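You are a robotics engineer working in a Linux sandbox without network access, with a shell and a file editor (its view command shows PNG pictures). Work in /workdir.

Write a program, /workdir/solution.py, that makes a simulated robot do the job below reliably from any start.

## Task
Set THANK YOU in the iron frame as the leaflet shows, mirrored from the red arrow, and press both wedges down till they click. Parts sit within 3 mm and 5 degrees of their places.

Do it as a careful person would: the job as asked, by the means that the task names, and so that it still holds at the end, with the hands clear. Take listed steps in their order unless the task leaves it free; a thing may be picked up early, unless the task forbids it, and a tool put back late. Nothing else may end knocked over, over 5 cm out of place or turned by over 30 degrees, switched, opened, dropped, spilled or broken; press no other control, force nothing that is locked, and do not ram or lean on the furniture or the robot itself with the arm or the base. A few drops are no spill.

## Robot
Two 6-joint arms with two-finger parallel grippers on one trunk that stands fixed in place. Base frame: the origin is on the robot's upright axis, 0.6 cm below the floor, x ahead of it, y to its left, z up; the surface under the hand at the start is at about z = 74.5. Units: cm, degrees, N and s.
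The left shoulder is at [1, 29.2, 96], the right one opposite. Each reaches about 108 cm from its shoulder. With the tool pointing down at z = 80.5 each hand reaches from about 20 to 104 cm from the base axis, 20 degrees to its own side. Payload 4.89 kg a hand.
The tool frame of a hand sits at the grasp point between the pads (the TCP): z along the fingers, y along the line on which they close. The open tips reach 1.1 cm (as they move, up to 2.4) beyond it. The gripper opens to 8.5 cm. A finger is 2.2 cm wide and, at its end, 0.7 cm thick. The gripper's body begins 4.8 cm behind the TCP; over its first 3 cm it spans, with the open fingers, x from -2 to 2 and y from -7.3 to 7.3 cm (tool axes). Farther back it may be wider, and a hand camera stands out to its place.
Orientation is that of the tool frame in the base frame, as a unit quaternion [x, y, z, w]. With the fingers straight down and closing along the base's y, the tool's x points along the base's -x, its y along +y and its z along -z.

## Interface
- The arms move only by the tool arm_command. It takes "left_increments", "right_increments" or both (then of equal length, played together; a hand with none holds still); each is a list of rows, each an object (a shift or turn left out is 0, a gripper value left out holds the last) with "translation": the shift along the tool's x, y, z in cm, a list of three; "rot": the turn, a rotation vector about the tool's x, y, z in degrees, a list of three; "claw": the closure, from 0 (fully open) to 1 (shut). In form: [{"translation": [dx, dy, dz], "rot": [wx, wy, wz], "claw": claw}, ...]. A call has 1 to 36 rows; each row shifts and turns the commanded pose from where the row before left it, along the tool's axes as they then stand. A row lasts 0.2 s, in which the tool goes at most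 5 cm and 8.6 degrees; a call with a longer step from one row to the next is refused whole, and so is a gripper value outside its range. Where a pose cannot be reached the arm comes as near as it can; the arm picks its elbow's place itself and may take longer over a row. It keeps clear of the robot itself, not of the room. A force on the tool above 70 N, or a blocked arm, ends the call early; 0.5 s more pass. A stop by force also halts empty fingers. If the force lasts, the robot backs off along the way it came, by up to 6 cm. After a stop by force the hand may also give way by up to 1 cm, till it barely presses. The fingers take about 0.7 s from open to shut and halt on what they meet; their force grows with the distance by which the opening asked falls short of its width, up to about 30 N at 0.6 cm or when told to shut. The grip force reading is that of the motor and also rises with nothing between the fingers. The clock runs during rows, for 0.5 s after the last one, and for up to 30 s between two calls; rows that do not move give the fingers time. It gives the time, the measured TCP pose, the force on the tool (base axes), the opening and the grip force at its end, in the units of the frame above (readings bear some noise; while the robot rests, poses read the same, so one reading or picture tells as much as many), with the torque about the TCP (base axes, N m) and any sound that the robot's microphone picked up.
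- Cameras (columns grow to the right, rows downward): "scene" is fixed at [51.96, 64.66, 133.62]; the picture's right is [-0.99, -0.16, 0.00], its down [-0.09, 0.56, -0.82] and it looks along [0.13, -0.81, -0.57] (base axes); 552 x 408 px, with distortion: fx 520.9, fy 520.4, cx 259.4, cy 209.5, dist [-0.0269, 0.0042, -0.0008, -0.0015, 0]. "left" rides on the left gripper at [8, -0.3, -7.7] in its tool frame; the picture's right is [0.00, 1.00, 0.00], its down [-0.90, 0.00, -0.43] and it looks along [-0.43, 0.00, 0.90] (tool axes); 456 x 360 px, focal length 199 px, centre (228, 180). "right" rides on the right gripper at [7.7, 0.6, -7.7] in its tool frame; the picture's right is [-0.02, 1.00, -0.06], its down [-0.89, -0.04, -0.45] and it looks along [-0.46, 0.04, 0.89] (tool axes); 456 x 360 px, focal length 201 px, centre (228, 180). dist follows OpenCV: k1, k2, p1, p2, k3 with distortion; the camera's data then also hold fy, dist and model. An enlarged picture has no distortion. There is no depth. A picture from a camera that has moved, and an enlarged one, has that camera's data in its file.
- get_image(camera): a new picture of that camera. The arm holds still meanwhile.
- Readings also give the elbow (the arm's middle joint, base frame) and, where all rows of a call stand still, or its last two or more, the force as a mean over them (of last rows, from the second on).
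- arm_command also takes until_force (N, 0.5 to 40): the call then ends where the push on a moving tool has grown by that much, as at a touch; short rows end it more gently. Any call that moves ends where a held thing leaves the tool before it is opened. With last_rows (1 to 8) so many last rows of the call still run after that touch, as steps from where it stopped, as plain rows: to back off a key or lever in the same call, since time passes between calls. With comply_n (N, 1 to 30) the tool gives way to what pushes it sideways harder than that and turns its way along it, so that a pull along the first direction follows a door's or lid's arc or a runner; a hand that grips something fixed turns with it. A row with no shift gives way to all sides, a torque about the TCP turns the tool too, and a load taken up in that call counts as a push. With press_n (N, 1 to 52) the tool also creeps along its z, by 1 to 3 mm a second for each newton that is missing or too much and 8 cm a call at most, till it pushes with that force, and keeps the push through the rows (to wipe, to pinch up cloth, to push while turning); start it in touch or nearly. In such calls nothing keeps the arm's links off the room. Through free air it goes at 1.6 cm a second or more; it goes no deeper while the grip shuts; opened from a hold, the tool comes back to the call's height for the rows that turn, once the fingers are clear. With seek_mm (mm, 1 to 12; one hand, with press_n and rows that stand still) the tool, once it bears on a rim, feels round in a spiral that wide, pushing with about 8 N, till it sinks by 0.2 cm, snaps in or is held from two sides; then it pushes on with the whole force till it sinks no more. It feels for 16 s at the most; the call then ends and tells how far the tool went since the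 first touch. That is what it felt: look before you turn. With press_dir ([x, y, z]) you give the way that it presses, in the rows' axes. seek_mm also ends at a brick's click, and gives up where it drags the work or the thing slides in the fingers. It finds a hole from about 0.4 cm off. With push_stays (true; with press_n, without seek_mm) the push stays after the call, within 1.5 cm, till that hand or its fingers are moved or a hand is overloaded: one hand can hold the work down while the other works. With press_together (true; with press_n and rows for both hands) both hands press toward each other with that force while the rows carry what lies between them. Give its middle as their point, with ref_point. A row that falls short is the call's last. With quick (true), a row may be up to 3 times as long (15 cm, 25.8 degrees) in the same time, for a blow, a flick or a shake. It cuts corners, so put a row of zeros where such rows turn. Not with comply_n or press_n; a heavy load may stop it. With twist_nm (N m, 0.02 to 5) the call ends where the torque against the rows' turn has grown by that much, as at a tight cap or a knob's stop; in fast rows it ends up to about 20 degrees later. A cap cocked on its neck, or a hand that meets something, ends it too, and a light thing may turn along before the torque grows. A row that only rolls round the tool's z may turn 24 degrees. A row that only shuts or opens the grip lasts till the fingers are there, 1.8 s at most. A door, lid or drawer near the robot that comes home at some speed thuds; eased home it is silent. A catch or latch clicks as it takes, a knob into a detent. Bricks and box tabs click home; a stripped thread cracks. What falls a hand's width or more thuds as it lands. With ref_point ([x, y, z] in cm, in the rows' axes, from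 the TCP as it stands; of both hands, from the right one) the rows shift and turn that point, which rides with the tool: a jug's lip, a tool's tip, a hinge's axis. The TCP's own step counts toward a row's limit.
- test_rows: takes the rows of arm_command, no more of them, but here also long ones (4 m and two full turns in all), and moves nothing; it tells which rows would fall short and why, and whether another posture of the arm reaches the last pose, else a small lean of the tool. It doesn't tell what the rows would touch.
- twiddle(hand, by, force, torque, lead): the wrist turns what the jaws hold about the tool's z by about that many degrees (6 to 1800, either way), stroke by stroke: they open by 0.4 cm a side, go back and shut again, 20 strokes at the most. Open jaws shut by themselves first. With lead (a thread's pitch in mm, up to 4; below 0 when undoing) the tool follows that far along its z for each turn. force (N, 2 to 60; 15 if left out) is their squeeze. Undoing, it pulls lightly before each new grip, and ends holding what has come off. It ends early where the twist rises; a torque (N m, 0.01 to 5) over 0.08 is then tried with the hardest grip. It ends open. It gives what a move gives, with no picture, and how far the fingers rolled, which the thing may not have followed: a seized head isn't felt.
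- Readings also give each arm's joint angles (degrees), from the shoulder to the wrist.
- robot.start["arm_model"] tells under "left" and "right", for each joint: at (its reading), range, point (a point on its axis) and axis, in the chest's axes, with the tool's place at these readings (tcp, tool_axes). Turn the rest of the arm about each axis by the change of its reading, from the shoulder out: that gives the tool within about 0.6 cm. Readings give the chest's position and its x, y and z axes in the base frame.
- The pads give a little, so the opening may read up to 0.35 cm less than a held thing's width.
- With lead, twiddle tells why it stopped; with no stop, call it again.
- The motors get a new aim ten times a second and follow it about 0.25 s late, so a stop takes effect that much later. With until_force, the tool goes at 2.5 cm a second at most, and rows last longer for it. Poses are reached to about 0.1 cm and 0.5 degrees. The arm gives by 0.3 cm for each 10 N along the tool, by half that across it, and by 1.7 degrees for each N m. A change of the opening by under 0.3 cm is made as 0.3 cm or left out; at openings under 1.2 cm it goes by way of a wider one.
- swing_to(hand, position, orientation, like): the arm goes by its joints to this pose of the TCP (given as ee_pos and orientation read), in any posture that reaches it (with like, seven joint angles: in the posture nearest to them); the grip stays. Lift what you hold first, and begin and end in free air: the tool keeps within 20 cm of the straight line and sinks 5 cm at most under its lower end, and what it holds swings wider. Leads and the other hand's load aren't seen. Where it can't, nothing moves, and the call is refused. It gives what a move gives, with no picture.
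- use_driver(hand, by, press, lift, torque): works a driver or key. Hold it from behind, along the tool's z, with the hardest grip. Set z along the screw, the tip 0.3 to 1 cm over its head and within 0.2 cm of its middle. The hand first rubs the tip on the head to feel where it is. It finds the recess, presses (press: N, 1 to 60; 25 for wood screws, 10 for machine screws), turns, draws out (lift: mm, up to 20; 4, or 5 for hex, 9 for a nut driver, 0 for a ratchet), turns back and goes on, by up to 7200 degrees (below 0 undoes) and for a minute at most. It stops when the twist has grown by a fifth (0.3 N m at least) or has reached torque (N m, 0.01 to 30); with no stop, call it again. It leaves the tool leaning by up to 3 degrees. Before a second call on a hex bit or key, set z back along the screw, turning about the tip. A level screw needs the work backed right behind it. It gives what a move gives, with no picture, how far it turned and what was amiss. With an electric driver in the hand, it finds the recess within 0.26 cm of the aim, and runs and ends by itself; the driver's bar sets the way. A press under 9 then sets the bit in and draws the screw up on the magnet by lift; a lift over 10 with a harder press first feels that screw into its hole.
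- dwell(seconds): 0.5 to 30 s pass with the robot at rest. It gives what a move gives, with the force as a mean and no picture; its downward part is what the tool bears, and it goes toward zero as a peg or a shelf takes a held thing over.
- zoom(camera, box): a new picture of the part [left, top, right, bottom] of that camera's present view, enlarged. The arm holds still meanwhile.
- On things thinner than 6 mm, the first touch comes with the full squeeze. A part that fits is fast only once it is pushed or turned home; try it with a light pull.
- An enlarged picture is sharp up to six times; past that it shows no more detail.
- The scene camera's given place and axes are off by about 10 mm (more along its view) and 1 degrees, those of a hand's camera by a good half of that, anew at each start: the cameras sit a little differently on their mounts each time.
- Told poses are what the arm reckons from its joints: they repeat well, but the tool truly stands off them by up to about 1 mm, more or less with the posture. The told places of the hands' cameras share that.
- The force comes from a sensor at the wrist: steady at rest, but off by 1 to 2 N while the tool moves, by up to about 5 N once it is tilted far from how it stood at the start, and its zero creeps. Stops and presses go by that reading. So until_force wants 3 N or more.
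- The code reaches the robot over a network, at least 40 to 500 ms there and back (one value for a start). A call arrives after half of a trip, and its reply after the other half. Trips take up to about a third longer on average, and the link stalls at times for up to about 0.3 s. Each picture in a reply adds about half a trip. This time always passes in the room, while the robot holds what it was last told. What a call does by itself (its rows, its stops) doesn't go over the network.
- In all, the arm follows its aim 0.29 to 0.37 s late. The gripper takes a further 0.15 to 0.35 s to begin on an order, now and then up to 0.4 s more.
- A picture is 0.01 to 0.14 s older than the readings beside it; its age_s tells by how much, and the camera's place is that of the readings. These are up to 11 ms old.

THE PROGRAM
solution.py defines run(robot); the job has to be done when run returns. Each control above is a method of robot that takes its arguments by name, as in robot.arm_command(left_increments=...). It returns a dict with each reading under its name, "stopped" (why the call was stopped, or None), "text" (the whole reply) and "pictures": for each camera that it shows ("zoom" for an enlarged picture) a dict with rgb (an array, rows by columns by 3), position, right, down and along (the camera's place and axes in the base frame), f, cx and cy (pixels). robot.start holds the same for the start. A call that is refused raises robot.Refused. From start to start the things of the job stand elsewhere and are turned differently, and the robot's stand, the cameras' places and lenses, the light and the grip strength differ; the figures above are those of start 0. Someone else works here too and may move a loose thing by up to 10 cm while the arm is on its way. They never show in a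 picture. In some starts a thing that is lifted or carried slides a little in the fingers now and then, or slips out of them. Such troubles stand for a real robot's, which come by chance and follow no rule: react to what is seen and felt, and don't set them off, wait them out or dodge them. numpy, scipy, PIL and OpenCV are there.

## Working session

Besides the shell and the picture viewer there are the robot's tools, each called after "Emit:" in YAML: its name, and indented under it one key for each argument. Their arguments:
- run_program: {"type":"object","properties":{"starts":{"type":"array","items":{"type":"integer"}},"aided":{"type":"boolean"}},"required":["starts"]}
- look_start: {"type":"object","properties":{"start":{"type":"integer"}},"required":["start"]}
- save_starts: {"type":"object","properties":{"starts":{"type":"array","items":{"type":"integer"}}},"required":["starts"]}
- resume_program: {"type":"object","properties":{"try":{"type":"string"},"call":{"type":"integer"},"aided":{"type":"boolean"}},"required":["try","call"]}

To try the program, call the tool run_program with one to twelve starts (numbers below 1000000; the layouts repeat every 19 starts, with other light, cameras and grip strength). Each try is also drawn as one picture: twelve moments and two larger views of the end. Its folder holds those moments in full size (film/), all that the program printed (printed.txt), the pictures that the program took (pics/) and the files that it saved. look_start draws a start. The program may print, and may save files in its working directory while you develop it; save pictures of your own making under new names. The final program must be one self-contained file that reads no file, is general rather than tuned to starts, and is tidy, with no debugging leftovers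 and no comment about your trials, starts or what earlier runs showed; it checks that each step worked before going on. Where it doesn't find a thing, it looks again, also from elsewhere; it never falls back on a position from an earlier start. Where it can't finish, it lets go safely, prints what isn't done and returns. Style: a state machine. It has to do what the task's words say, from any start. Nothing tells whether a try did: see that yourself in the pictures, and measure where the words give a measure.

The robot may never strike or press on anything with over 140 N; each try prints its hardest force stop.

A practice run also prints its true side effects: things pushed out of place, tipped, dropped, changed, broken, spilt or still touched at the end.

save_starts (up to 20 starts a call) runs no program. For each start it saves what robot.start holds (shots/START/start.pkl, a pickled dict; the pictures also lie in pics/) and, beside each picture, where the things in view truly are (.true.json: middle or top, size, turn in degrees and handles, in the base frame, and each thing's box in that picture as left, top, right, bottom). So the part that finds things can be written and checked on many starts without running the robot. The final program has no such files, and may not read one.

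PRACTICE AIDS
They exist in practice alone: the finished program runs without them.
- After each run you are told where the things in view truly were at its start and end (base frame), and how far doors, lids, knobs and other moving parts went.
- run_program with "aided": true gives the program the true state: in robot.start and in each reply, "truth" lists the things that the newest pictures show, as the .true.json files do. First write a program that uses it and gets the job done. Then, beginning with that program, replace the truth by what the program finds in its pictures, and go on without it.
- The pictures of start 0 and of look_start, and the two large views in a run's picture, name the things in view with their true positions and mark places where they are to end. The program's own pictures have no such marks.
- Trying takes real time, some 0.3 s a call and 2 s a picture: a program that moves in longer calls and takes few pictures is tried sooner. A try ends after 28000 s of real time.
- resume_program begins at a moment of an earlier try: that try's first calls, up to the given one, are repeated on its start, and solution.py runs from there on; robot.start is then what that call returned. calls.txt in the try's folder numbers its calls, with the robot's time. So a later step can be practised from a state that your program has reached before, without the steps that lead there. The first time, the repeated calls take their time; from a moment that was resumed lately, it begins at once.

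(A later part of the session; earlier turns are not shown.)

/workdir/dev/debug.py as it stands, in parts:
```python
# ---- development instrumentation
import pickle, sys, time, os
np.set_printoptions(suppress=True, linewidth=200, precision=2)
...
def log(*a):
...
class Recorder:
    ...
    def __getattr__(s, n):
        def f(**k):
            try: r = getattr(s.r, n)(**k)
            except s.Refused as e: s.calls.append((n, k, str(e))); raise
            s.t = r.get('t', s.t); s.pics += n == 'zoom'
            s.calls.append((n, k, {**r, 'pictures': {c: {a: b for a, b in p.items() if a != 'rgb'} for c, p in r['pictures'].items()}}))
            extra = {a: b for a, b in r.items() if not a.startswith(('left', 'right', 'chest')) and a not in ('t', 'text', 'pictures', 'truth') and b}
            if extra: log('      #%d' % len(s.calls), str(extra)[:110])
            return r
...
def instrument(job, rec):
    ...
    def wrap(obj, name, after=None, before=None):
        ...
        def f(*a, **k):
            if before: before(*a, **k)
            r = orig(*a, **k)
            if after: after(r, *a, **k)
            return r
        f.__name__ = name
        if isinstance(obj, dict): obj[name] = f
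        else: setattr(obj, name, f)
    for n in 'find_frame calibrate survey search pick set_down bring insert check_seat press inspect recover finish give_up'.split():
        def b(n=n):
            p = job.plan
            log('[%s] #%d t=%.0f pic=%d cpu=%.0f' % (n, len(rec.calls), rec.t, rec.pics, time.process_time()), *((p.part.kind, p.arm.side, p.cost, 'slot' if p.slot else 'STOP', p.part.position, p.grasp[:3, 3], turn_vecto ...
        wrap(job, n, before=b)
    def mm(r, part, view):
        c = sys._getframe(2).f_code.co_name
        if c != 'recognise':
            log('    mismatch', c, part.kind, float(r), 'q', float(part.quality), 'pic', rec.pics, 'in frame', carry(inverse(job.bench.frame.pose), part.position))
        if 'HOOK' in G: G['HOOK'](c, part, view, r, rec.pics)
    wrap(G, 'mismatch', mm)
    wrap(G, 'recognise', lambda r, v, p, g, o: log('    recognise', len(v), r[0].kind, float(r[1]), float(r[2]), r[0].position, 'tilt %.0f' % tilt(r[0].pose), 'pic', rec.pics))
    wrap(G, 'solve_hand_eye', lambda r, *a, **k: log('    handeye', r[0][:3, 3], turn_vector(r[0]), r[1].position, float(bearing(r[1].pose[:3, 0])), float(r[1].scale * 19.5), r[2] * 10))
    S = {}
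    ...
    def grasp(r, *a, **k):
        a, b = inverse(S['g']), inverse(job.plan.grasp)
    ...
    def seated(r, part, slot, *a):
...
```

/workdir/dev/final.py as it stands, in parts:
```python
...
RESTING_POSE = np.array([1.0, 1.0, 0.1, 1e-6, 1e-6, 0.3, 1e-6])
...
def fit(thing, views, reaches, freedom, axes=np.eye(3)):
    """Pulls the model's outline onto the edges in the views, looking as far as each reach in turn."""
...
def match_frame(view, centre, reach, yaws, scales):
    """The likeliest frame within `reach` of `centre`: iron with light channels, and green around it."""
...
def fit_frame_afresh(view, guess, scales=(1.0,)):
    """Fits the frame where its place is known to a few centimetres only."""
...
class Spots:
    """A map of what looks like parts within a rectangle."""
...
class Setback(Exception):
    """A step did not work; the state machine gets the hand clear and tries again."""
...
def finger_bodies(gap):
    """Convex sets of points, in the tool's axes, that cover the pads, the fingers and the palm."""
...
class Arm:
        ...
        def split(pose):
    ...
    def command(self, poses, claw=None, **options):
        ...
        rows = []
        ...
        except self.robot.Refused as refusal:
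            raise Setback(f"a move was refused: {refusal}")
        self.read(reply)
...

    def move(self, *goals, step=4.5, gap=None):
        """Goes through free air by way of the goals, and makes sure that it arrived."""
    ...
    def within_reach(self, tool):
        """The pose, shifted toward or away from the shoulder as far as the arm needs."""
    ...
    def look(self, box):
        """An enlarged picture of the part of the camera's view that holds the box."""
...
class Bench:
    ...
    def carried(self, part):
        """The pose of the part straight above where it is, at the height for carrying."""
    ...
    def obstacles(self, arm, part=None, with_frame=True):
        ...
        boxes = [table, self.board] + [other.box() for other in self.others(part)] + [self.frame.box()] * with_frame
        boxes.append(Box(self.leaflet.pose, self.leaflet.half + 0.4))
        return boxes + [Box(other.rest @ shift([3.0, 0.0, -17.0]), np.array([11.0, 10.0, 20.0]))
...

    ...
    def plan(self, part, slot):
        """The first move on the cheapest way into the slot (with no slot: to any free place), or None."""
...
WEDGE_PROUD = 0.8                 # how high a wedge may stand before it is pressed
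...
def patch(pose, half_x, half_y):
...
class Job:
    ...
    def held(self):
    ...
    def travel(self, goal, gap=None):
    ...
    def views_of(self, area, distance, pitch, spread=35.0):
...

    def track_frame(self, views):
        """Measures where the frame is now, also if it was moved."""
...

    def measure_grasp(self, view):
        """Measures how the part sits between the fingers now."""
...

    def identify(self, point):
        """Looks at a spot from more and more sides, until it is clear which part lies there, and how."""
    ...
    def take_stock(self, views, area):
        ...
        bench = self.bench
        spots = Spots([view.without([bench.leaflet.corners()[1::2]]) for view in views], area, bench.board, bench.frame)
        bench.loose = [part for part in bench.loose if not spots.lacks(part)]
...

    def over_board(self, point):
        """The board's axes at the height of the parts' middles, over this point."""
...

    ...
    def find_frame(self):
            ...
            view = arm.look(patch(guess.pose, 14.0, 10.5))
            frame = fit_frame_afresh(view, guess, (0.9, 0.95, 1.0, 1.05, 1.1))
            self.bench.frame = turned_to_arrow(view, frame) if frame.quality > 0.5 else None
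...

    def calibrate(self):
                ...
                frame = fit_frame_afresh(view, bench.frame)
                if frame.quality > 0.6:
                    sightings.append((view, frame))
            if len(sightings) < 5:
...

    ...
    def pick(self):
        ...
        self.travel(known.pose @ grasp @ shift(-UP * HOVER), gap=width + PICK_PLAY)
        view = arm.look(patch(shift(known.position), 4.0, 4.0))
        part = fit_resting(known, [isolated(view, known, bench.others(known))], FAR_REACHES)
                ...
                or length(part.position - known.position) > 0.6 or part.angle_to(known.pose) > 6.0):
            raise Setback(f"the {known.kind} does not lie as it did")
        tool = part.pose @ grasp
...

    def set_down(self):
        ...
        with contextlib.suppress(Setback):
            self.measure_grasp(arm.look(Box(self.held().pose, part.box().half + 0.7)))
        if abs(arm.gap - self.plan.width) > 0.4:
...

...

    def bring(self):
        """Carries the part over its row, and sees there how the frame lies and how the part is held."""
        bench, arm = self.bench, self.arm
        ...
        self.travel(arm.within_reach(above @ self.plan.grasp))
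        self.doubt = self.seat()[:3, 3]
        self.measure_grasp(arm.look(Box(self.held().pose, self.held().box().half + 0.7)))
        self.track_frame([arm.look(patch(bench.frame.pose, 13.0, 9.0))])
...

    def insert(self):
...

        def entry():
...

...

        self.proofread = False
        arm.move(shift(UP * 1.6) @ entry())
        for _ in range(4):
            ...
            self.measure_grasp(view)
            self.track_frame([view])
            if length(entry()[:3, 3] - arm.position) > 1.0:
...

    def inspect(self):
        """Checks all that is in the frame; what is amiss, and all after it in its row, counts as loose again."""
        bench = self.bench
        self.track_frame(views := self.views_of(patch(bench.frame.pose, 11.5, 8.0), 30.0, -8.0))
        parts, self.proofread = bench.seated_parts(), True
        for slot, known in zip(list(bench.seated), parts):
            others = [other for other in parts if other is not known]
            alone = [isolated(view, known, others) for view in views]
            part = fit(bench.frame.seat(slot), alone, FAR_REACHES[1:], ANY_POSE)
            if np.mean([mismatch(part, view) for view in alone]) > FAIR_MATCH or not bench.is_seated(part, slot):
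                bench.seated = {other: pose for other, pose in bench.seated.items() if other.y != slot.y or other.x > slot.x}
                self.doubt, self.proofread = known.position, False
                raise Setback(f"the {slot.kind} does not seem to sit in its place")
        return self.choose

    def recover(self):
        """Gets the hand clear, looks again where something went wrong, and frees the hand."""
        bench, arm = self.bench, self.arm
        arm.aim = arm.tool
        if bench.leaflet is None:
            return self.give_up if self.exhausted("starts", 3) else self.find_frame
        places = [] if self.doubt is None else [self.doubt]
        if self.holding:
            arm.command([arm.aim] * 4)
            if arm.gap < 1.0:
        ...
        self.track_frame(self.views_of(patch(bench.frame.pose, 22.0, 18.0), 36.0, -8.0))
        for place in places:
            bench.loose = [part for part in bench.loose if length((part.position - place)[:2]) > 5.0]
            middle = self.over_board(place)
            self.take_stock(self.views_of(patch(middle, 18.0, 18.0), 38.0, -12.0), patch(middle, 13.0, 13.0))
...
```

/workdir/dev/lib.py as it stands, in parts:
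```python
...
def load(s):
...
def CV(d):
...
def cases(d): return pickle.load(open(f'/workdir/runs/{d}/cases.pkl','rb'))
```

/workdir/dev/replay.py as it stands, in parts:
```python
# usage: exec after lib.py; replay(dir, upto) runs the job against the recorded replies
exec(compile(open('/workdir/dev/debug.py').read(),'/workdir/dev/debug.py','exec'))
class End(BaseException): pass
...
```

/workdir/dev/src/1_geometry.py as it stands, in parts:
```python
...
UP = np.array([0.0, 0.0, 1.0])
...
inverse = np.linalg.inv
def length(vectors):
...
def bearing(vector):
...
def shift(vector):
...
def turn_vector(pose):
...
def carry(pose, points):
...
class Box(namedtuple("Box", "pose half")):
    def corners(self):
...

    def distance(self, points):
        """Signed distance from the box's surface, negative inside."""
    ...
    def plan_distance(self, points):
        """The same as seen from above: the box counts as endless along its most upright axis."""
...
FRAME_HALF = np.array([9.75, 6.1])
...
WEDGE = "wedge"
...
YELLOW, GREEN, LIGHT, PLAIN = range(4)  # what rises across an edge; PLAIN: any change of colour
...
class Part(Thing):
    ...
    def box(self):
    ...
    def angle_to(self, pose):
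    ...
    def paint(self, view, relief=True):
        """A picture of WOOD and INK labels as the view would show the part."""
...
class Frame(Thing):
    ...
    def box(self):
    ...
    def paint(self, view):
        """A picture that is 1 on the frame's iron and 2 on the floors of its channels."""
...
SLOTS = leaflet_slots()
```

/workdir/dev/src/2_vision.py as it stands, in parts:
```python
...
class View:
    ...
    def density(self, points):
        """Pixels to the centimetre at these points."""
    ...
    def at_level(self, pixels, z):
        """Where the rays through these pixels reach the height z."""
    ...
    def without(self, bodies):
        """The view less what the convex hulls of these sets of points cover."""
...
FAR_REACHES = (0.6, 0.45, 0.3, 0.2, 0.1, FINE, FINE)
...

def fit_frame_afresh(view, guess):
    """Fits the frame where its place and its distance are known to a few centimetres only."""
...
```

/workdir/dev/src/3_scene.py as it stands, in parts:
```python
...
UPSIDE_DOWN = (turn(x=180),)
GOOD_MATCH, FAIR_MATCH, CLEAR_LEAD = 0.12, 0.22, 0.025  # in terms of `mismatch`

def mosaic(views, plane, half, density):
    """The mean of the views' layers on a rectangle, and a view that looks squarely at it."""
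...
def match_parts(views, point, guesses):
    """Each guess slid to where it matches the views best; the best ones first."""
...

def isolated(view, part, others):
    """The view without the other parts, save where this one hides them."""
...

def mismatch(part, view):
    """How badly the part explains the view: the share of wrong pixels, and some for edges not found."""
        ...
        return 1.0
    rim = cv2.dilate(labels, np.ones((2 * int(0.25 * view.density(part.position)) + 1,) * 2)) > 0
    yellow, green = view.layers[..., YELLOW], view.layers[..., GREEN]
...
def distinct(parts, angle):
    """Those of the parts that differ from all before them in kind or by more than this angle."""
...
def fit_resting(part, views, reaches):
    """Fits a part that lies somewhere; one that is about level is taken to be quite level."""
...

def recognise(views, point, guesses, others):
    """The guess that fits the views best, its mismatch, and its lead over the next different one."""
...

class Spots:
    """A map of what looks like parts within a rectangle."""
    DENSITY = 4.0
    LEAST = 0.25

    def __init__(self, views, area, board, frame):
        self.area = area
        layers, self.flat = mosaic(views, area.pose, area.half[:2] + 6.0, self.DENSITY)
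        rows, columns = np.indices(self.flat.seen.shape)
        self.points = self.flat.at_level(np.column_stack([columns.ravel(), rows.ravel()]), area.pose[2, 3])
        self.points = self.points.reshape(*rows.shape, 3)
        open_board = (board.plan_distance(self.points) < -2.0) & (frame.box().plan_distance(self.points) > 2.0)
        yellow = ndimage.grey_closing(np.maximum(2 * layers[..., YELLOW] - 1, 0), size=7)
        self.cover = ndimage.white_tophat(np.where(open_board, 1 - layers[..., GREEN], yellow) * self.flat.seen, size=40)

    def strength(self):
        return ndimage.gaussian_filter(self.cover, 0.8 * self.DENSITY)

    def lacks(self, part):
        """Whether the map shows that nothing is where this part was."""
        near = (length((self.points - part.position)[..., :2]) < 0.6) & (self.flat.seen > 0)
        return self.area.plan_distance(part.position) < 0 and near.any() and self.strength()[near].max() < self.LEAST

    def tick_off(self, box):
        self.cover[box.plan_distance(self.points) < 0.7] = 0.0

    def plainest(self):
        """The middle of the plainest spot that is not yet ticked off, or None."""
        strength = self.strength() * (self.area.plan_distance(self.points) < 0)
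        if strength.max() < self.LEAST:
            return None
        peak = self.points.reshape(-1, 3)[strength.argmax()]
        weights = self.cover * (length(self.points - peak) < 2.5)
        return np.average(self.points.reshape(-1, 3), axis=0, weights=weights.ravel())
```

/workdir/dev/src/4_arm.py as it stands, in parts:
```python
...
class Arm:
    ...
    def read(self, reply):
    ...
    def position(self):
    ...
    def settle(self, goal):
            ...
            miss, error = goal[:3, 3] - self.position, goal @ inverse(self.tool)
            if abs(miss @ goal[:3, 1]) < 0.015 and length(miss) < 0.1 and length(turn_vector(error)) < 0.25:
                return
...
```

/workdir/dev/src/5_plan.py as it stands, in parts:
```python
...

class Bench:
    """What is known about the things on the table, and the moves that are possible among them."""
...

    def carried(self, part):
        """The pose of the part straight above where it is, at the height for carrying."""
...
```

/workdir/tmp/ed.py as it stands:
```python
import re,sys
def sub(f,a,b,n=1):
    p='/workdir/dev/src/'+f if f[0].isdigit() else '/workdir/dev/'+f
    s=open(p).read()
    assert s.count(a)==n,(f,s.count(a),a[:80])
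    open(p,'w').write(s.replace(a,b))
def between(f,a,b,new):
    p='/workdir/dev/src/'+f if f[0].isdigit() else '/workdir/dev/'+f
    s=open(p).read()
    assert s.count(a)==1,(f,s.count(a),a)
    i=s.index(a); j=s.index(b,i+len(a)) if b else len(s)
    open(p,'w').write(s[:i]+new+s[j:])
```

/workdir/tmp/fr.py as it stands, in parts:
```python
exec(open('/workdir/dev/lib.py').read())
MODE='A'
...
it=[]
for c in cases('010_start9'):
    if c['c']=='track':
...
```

View /workdir/tmp/a.png

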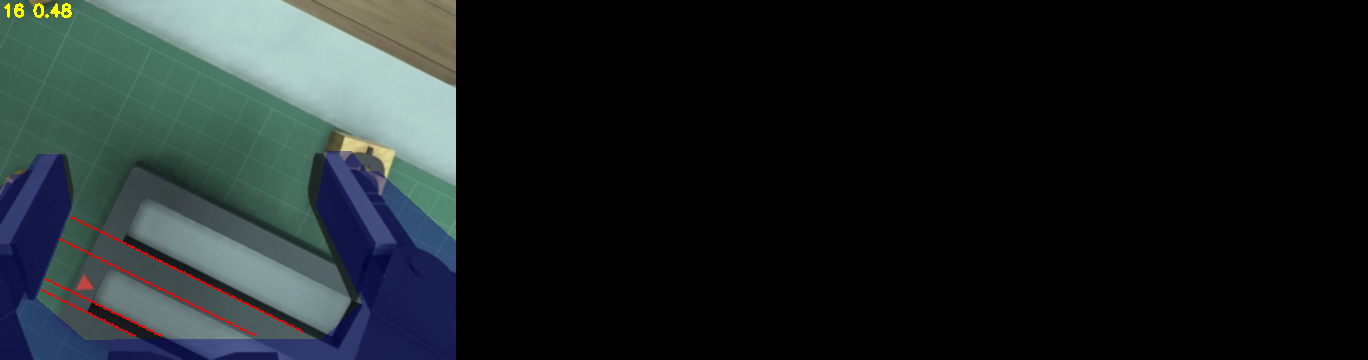

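```bash
cd /workdir && python3 - <<'E'
exec(open('/workdir/tmp/ed.py').read())
# ---- scene
between('3_scene.py','def isolated','def mismatch','')
between('3_scene.py','def recognise',None,'''class Spots:
    """A map of what looks like parts within a rectangle."""
    DENSITY = 4.0
    LEAST = 0.25

    def __init__(self, views, area, board, frame):
        self.area = area
        layers, flat = mosaic(views, area.pose, area.half[:2] + 6.0, self.DENSITY)
        self.seen = flat.seen > 0
        rows, columns = np.indices(self.seen.shape)
        self.points = flat.at_level(np.column_stack([columns.ravel(), rows.ravel()]), area.pose[2, 3])
        self.points = self.points.reshape(*rows.shape, 3)
        open_board = (board.plan_distance(self.points) < -2.0) & (frame.box().plan_distance(self.points) > 2.0)
        yellow = ndimage.grey_closing(np.maximum(2 * layers[..., YELLOW] - 1, 0), size=7)
        self.cover = ndimage.white_tophat(np.where(open_board, 1 - layers[..., GREEN], yellow) * self.seen, size=40)
        self.strength = ndimage.gaussian_filter(self.cover, 0.8 * self.DENSITY)

    def lacks(self, part):
        """Whether the map shows that nothing is where this part was."""
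        near = (length((self.points - part.position)[..., :2]) < 0.6) & self.seen
        return self.area.plan_distance(part.position) < 0 and near.any() and self.strength[near].max() < self.LEAST

    def middles(self):
        peaks = (self.strength == ndimage.maximum_filter(self.strength, size=15)) & (self.strength > self.LEAST)
        points = self.points.reshape(-1, 3)
        return [np.average(points, axis=0, weights=self.cover.ravel() * (length(points - peak) < 2.5))
                for peak in self.points[peaks] if self.area.plan_distance(peak) < 0]


class Scene:
    """What is known about the things on the table."""

    def __init__(self):
        self.frame = self.board = self.leaflet = None
        self.loose = []
        self.filled = []  # the slots whose parts are in place

    def others(self, part=None):
        """All known parts, save the one that is where `part` is."""
        parts = self.loose + [self.frame.seat(slot) for slot in self.filled]
        return [other for other in parts if part is None or length(other.position - part.position) > SAME_PLACE]

    def forget(self, part):
        self.loose = [other for other in self.loose if length(other.position - part.position) > SAME_PLACE]

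    def is_seated(self, part, slot, proud=0.0):
        """Whether the part sits in the slot, or stands in it at most `proud` too high."""
        seat = self.frame.seat(slot)
        x, y, z = carry(inverse(seat.pose), part.position)
        return (part.kind == slot.kind and abs(x) < 0.3 and abs(y) < 0.2 and -0.3 < z < 0.25 + proud
                and part.angle_to(seat.pose) < 5.0 + 8.0 * proud)

    def isolated(self, view, part, others):
        """The view without the other parts, save where this one hides them, and without its sunken foot."""
        distance = length(part.position - view.position)
        nearer = [length(other.position - view.position) < distance for other in others]
        bodies = [other.box().corners() for other in others]
        alone, whole = view.without(bodies), part.paint(view) > 0
        alone.seen |= view.without(itertools.compress(bodies, nearer)).seen & whole
        if self.frame.box().plan_distance(part.position) < 0:
            upper = np.maximum(part.box().corners(), (-np.inf, -np.inf, self.frame.position[2] + 0.2))
            beside = view.without([upper]).seen
            alone.seen &= 1 - (beside & widened(beside & whole, 0.3 * view.density(part.position)))
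        return alone

    def rate(self, guess, views, others, reaches=FAR_REACHES):
        """The guess fitted to the views, and its mismatch."""
        part = fit_resting(guess, [self.isolated(view, guess, others) for view in views], reaches)
        return part, np.mean([mismatch(part, self.isolated(view, part, others)) for view in views])

    def confirm(self, known, views):
        """The part as the views show it, if it is still about where it was thought to be; else None."""
        part, wrong = self.rate(known, views, self.others(known))
        still = length(part.position - known.position) < SAME_PLACE and part.angle_to(known.pose) < 8.0
        return part if wrong < FAIR_MATCH and still else None

    def recognise(self, views, point, guesses):
        """The new part that fits the views best, its mismatch, and its lead over the next different guess."""
        others = self.others()
        bare = [view.without(other.box().corners() for other in others) for view in views]
        free = (guess for guess in match_parts(bare, point, guesses)
                if all(other.box().distance(guess.position) > 0.2 for other in others))
        rated = dict(self.rate(guess, views, others, FAR_REACHES[:-2]) for guess in itertools.islice(distinct(free, 19.0), 14))
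        best, rival, *_ = *distinct(sorted(rated, key=rated.get), 35.0), None, None
        return best, rated.get(best, 1.0), rated.get(rival, 1.0) - rated.get(best, 1.0)
''')
sub('3_scene.py','''GOOD_MATCH, FAIR''','''SAME_PLACE = 1.0  # the middles of two parts are never nearer than this
GOOD_MATCH, FAIR''')
sub('3_scene.py','''def mismatch(''','''def widened(image, pixels):
    return cv2.dilate(image, np.ones((2 * int(pixels) + 1,) * 2))


def mismatch(''')
sub('3_scene.py','cv2.dilate(labels, np.ones((2 * int(0.25 * view.density(part.position)) + 1,) * 2)) > 0','widened(labels, 0.25 * view.density(part.position)) > 0')
# ---- plan
between('5_plan.py','class Bench:','    def carried','''class Bench(Scene):
    """The scene, and the moves that are possible in it."""

    def __init__(self, arms):
        super().__init__()
        self.arms = arms

''')
sub('4_arm.py','< 0.015 and length(miss) < 0.1 and length(turn_vector(error)) < 0.25','< 0.02 and length(miss) < 0.12 and length(turn_vector(error)) < 0.4')
E
grep -n "seated\b\|seated_parts\|isolated\|recognise" dev/src/6_job.py | cut -c1-140
```

```text
113:            rated[found] = mismatch(found, isolated(view, found, self.bench.others()))
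135:            part, wrong, lead = recognise(views, point, guesses, bench.others())
138:                part, wrong, lead = recognise(views, point, guesses, bench.others())
225:        if any(slot.kind == WEDGE and slot not in self.clicked for slot in bench.seated):
227:        slot = next((slot for slot in SLOTS if slot not in bench.seated), None)
233:            if bench.is_seated(part, slot, WEDGE_PROUD * (slot.kind == WEDGE)):
235:                bench.seated[slot] = inverse(bench.frame.pose) @ part.pose
251:        kind = next(slot.kind for slot in SLOTS if slot not in bench.seated)
269:        part = fit_resting(known, [isolated(view, known, bench.others(known))], FAR_REACHES)
270:        if (mismatch(part, isolated(view, part, bench.others(known))) > FAIR_MATCH
356:        view = isolated(self.arm.look(patch(seat.pose, 4.5, 4.0)), seat, bench.others())
358:        if mismatch(part, view) > FAIR_MATCH or not bench.is_seated(part, slot, WEDGE_PROUD * (slot.kind == WEDGE)):
360:        bench.seated[slot] = inverse(bench.frame.pose) @ part.pose
367:        slot = next(slot for slot in bench.seated if slot.kind == WEDGE and slot not in self.clicked)
396:        parts, self.proofread = bench.seated_parts(), True
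397:        for slot, known in zip(list(bench.seated), parts):
399:            alone = [isolated(view, known, others) for view in views]
401:            if np.mean([mismatch(part, view) for view in alone]) > FAIR_MATCH or not bench.is_seated(part, slot):
402:                bench.seated = {other: pose for other, pose in bench.seated.items() if other.y != slot.y or other.x > slot.x}
450:        undone = [slot.kind for slot in SLOTS if slot not in self.bench.seated]
```

```bash
cd /workdir && python3 - <<'E'
exec(open('/workdir/tmp/ed.py').read())
J='6_job.py'
between(J,'    def track_frame','    def measure_grasp','''    def track_frame(self, views, search=True):
        """Measures where the frame is now; with `search`, also if it was moved far."""
        bench, last = self.bench, self.bench.frame

        def fitted(guess):
            parts = bench.loose + [guess.seat(slot) for slot in bench.filled] + [self.held()] * self.holding
            covers = [part.box().corners() for part in parts]
            return fit(guess, [view.without(covers) for view in views], FAR_REACHES, RESTING_POSE)

        frame = fitted(last)
        if search and frame.quality < 0.85:
            yaws = bearing(last.pose[:3, 0]) + np.arange(-60.0, 61.0, 4.0)
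            moved = fitted(match_frame(views[0], last.position, 13.0, yaws, [last.scale]))
            frame = moved if moved.quality > frame.quality + 0.08 else frame
        if frame.quality < 0.6:
            raise Setback("the frame is not where it was")
        bench.frame = frame

''')
sub(J,'isolated(view, found, self','self.bench.isolated(view, found, self')
sub(J,'recognise(views, point, guesses, bench.others())','bench.recognise(views, point, guesses)',2)
between(J,'        spots = Spots([view','    def over_board','''        views = [view.without([bench.leaflet.corners()[1::2]]) for view in views]
        spots = Spots(views, area, bench.board, bench.frame)
        bench.loose = [part for part in bench.loose if not spots.lacks(part)]
        blanks = []
        while True:
            covers = [part.box().grown(0.4).corners() for part in bench.others()]
            spots = Spots([view.without(covers) for view in views], area, bench.board, bench.frame)
            points = [point for point in spots.middles() if all(length(point - blank) > 2.5 for blank in blanks)]
            if not points:
                return
            point = min(points, key=lambda point: length(point - self.arm.base))
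            if part := self.identify(point):
                bench.loose.append(part)
            else:
                blanks.append(point)

''')
sub('1_geometry.py','''    def distance(self, points):''','''    def grown(self, margin):
        return Box(self.pose, self.half + margin)

    def distance(self, points):''')
sub('5_plan.py','Box(self.leaflet.pose, self.leaflet.half + 0.4)','self.leaflet.grown(0.4)')
sub(J,'fit_frame_afresh(view, guess, (0.9, 0.95, 1.0, 1.05, 1.1))','fit_frame_afresh(view, guess)')
sub(J,'''                if frame.quality > 0.6:
                    sightings''','''                if frame.quality > 0.7:
                    sightings''')
sub(J,'bench.seated[slot] = inverse(bench.frame.pose) @ part.pose','bench.filled.append(slot)',2)
between(J,'        view = arm.look(patch(shift(known.position)','            raise Setback(f"the {known.kind} does','''        part = bench.confirm(known, [arm.look(patch(shift(known.position), 4.0, 4.0))])
        if part is None or length(part.position - known.position) > 0.6:
''')
sub(J,'arm.look(Box(self.held().pose, part.box().half + 0.7))','arm.look(self.held().box().grown(0.7))')
sub(J,'arm.look(Box(self.held().pose, self.held().box().half + 0.7))','arm.look(self.held().box().grown(0.7))')
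between(J,'        """Carries the part over its row','        self.doubt = self.seat()','''        """Carries the part to an end of its row, and sees there how it is held and how the frame lies."""
        bench, arm = self.bench, self.arm
        along, tool = bench.frame.pose[:3, 0], self.over_seat()
        end = -(FRAME_HALF[0] + 0.7) * np.sign(along @ tool[:3, 0])
        self.travel(arm.within_reach(shift(along * (end - self.plan.slot.x) * bench.frame.scale) @ tool))
''')
sub(J,'''    def bring(self):''','''    def over_seat(self):
        return self.bench.carried(self.plan.part.moved(self.seat())) @ self.plan.grasp

    def bring(self):''')
sub(J,'arm.move(shift(UP * 1.6) @ entry())','arm.move(self.over_seat(), shift(UP * 1.6) @ entry())')
sub(J,'self.track_frame([view])','self.track_frame([view], search=False)')
between(J,'        view = isolated(self.arm.look(patch(seat.pose','            raise Setback','''        view, proud = self.arm.look(patch(seat.pose, 4.5, 4.0)), WEDGE_PROUD * (slot.kind == WEDGE)
        parts = (bench.confirm(seat.moved(shift(UP * rise) @ seat.pose), [view]) for rise in (0.6 * proud, 0.0))
        if not any(part and bench.is_seated(part, slot, proud) for part in parts):
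''')
between(J,'    def inspect(self):','    def recover','''    def inspect(self):
        """Checks all that is in the frame; what is amiss, and all after it in its row, counts as loose again."""
        bench = self.bench

        def sits(slot, views):
            part = bench.confirm(bench.frame.seat(slot), views)
            return part and bench.is_seated(part, slot)

        self.track_frame(views := self.views_of(patch(bench.frame.pose, 11.5, 8.0), 30.0, -8.0))
        for slot in bench.filled:
            seat = bench.frame.seat(slot)
            if sits(slot, views) or sits(slot, self.views_of(patch(seat.pose, 4.5, 4.5), 24.0, -15.0, spread=70.0)):
                continue
            undone = [other for other in bench.filled if other.y == slot.y and other.x <= slot.x]
            bench.filled = [other for other in bench.filled if other not in undone]
            if self.clicked.intersection(undone):
                return self.give_up
            bench.loose += map(bench.frame.seat, undone)
            self.doubt = seat.position
            raise Setback(f"the {slot.kind} does not seem to sit in its place")
        self.proofread = True
        return self.choose

''')
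between(J,'''        for place in places:
            bench.loose''','''            middle = self.over_board(place)''','''        for place, part in itertools.product(places, bench.loose):
            in_frame = bench.frame.box().plan_distance(part.position) < 0
            if length((part.position - place)[:2]) < (SAME_PLACE if in_frame else 5.0):
                bench.forget(part)
        for place in places:
''')
s=open('/workdir/dev/src/'+J).read().replace('bench.seated','bench.filled'); open('/workdir/dev/src/'+J,'w').write(s)
D='debug.py'
sub(D,"and a not in ('t', 'text', 'pictures', 'truth') and b}","and a not in ('t', 'text', 'pictures', 'truth') and 'joints allow' not in a and b}")
sub(D,"""        if c != 'recognise':
""","""        names = [f.name for f in traceback.extract_stack(limit=9)]
        if 'recognise' in names: c = 'recognise'
        else:
""")
sub(D,'import pickle, sys, time, os','import pickle, sys, time, os, traceback\nMOST_SETBACKS = 7')
sub(D,"wrap(G, 'recognise', lambda r, v, p, g, o: log(","wrap(job.bench, 'recognise', lambda r, v, p, g: r[0] and log(")
sub(D,"            if extra: log(","            if 'press_n' in k or 'sound' in r['text'] or 'hear' in r['text']: log('      TEXT', r['text'][:1500] if 'press_n' in k else [l for l in r['text'].split('\\n') if 'sound' in l or 'hear' in l])\n            if time.process_time() > 900: raise RuntimeError('too long')\n            if extra: log(")
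E
cat > build.sh <<'E'
#!/bin/bash
cd /workdir
cat dev/src/[0-9]*.py > dev/final.py
if [ "$1" = final ]; then cp dev/final.py solution.py; else cat dev/final.py dev/debug.py > solution.py; fi
python3 -m py_compile solution.py && wc -l solution.py; python3 -m pyflakes dev/final.py 2>/dev/null
E
./build.sh; grep -n "joints allow" dev/debug.py | cut -c1-80; python3 - <<'E'
exec(open('/workdir/dev/lib.py').read())
# offline: check_seat cases and the inspect views
st,calls=pickle.load(open('runs/010_start9/record.pkl','rb'))
print([k for k in calls[0][2]])
for c in cases('010_start9'):
    if c['c']=='check_seat':
        v=CV(c['views'][0]); v.seen[:]=1; v=v.without(carry(c['tool'],b) for b in finger_bodies(3.8))
        S=Scene(); S.frame=c['frame']; slot=[s for s in SLOTS if s.kind==c['part'].kind][0]; S.filled=SLOTS[:SLOTS.index(slot)]
        seat=S.frame.seat(slot); p,w=S.rate(seat,[v],S.others(seat)); print(slot.kind,c['r'],w,carry(inverse(seat.pose),p.position),p.angle_to(seat.pose))
E
```

```text
1740 solution.py
18:            extra = {a: b for a, b in r.items() if not a.startswith(('left', 
['stopped', 'text', 't', 'left_ee_pos', 'left_orientation', 'left_wrist_force', 'left_ft_torque', 'left_finger_gap', 'left_grip_force', 'left_joint angles', 'left_elbow', 'right_ee_pos', 'right_orientation', 'right_wrist_force', 'right_ft_torque', 'right_finger_gap', 'right_grip_force', 'right_joint angles', 'right_elbow', "left joints allow a turn about the tool's z of", 'chest position', 'chest axes', 'pictures']
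T 0.1233127598203694 0.03673861693898792 [-0.   -0.04  0.03] 0.13722207737533895
T 0.038323468168454604 0.03521938150970725 [-0.   -0.05  0.04] 0.00017826860075295173
H 0.05485299215857665 0.03776652126113742 [-0.08 -0.05  0.04] 0.24563892874418225
A 0.03421079880023895 0.03733365939855546 [-0.05 -0.01  0.03] 0.20455094197638163
```

```bash
cd /workdir && cp dev/final.py dev/versions/v011.py
```

```text
(no output)
```

Emit:
run_program:
  starts: [7,4]

```text
start 7: the program ran to its end; ended at 800 s after 383 calls; force stops 0; side effects: none; picture: runs/011_start7/film.png
truly, at the start (base frame, cm): letter t block middle [73.9, -33.2, 75.1], turned 73.0 degrees; letter h block middle [79.4, 3.8, 75.9], turned 12.0 degrees; letter a block middle [80.2, 33.9, 75.9], turned -17.0 degrees; letter n block middle [52.9, 15.8, 75.5], turned -164.0 degrees; letter k block middle [85.1, -19.3, 75.5], turned 163.0 degrees; letter y block middle [72.2, 29.2, 75.9], turned 130.0 degrees; letter o block middle [60.5, -26.3, 75.9], turned 2.0 degrees; letter u block middle [77.3, 39.0, 75.5], turned -70.0 degrees; sprig block middle [65.1, 28.4, 75.9], turned -175.0 degrees; brass wedge middle [80.8, -3.6, 75.7], turned 141.0 degrees; brass wedge middle [74.4, -26.6, 75.7], turned 172.0 degrees; letter e block middle [69.5, -11.4, 75.8], turned -92.0 degrees; iron type frame middle [69.4, 3.9, 75.5], turned -90.0 degrees; green project board middle [68.9, 3.9, 74.2], turned -90.0 degrees; letter l block middle [77.0, 19.3, 75.8], turned -85.0 degrees
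truly, at the end (base frame, cm): letter t block middle [72.4, -3.5, 76.4], turned -90.0 degrees; letter h block middle [72.3, -0.7, 76.4], turned -90.0 degrees; letter a block middle [72.3, 2.5, 76.4], turned -90.0 degrees; letter n block middle [72.4, 5.9, 76.4], turned 90.0 degrees; letter k block middle [72.3, 9.1, 76.4], turned -90.0 degrees; letter y block middle [66.5, -3.4, 76.4], turned -90.0 degrees; letter o block middle [66.5, -0.2, 76.4], turned -90.0 degrees; letter u block middle [66.5, 3.1, 76.4], turned -90.0 degrees; sprig block middle [66.5, 7.7, 76.4], turned -90.0 degrees; brass wedge middle [67.2, 8.8, 78.7], turned -145.0 degrees; brass wedge middle [57.7, -0.7, 75.6], turned -113.0 degrees
Setback in insert: the frame or the part in the hand has shifted
Setback in pick: the wedge does not lie as it did
Setback in insert: a move was refused: row 1 steps farther than a row can; nothing moved
Not done. Not in the frame: wedge, wedge; wedges that clicked: 0 of 2.

start 4: the program ran to its end; ended at 972 s after 525 calls; force stops 0; side effects: none; picture: runs/011_start4/film.png
truly, at the start (base frame, cm): letter t block middle [61.3, -29.5, 75.6], turned 116.0 degrees; letter h block middle [76.4, 35.4, 75.6], turned 178.0 degrees; letter a block middle [75.5, -31.0, 75.6], turned 136.0 degrees; letter n block middle [54.7, 5.3, 75.6], turned -97.0 degrees; letter k block middle [81.0, -2.0, 75.2], turned -35.0 degrees; letter y block middle [81.9, 14.6, 75.2], turned -101.0 degrees; letter o block middle [61.1, -20.2, 75.6], turned 45.0 degrees; letter u block middle [50.2, 14.5, 74.8], turned 129.0 degrees; sprig block middle [58.9, 30.7, 75.6], turned 161.0 degrees; brass wedge middle [52.5, -2.9, 75.5], turned 1.0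 degrees; brass wedge middle [80.8, -8.9, 74.6], turned -8.0 degrees; iron type frame middle [66.2, 4.9, 75.2], turned -93.0 degrees; green project board middle [65.8, 4.9, 74.1], turned -93.0 degrees; letter l block middle [74.7, 20.8, 75.6], turned -88.0 degrees; letter e block middle [65.3, -11.4, 75.6], turned -95.0 degrees
truly, at the end (base frame, cm): letter t block middle [68.6, -2.0, 76.1], turned -94.0 degrees; letter h block middle [68.7, 0.5, 76.1], turned 86.0 degrees; letter a block middle [68.9, 3.3, 76.1], turned -94.0 degrees; letter n block middle [69.1, 6.4, 76.1], turned -94.0 degrees; letter k block middle [69.3, 9.3, 76.1], turned -94.0 degrees; letter y block middle [63.3, -1.6, 76.1], turned -94.0 degrees; letter o block middle [63.5, 1.3, 76.1], turned -93.0 degrees; letter u block middle [63.8, 4.4, 76.1], turned -93.0 degrees; sprig block middle [64.0, 8.4, 76.1], turned -93.0 degrees; brass wedge middle [69.5, 11.6, 76.0], turned 86.0 degrees; brass wedge middle [80.8, -8.9, 74.6], turned -8.0 degrees
Setback in insert: the frame or the part in the hand has shifted
Setback in insert: the frame or the part in the hand has shifted
Setback in insert: a move was refused: row 1 steps farther than a row can; nothing moved
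Setback in press: the wedge did not click
Setback in press: the wedge did not click
Setback in press: the wedge did not click
Not done. Not in the frame: wedge; wedges that clicked: 0 of 2.
```

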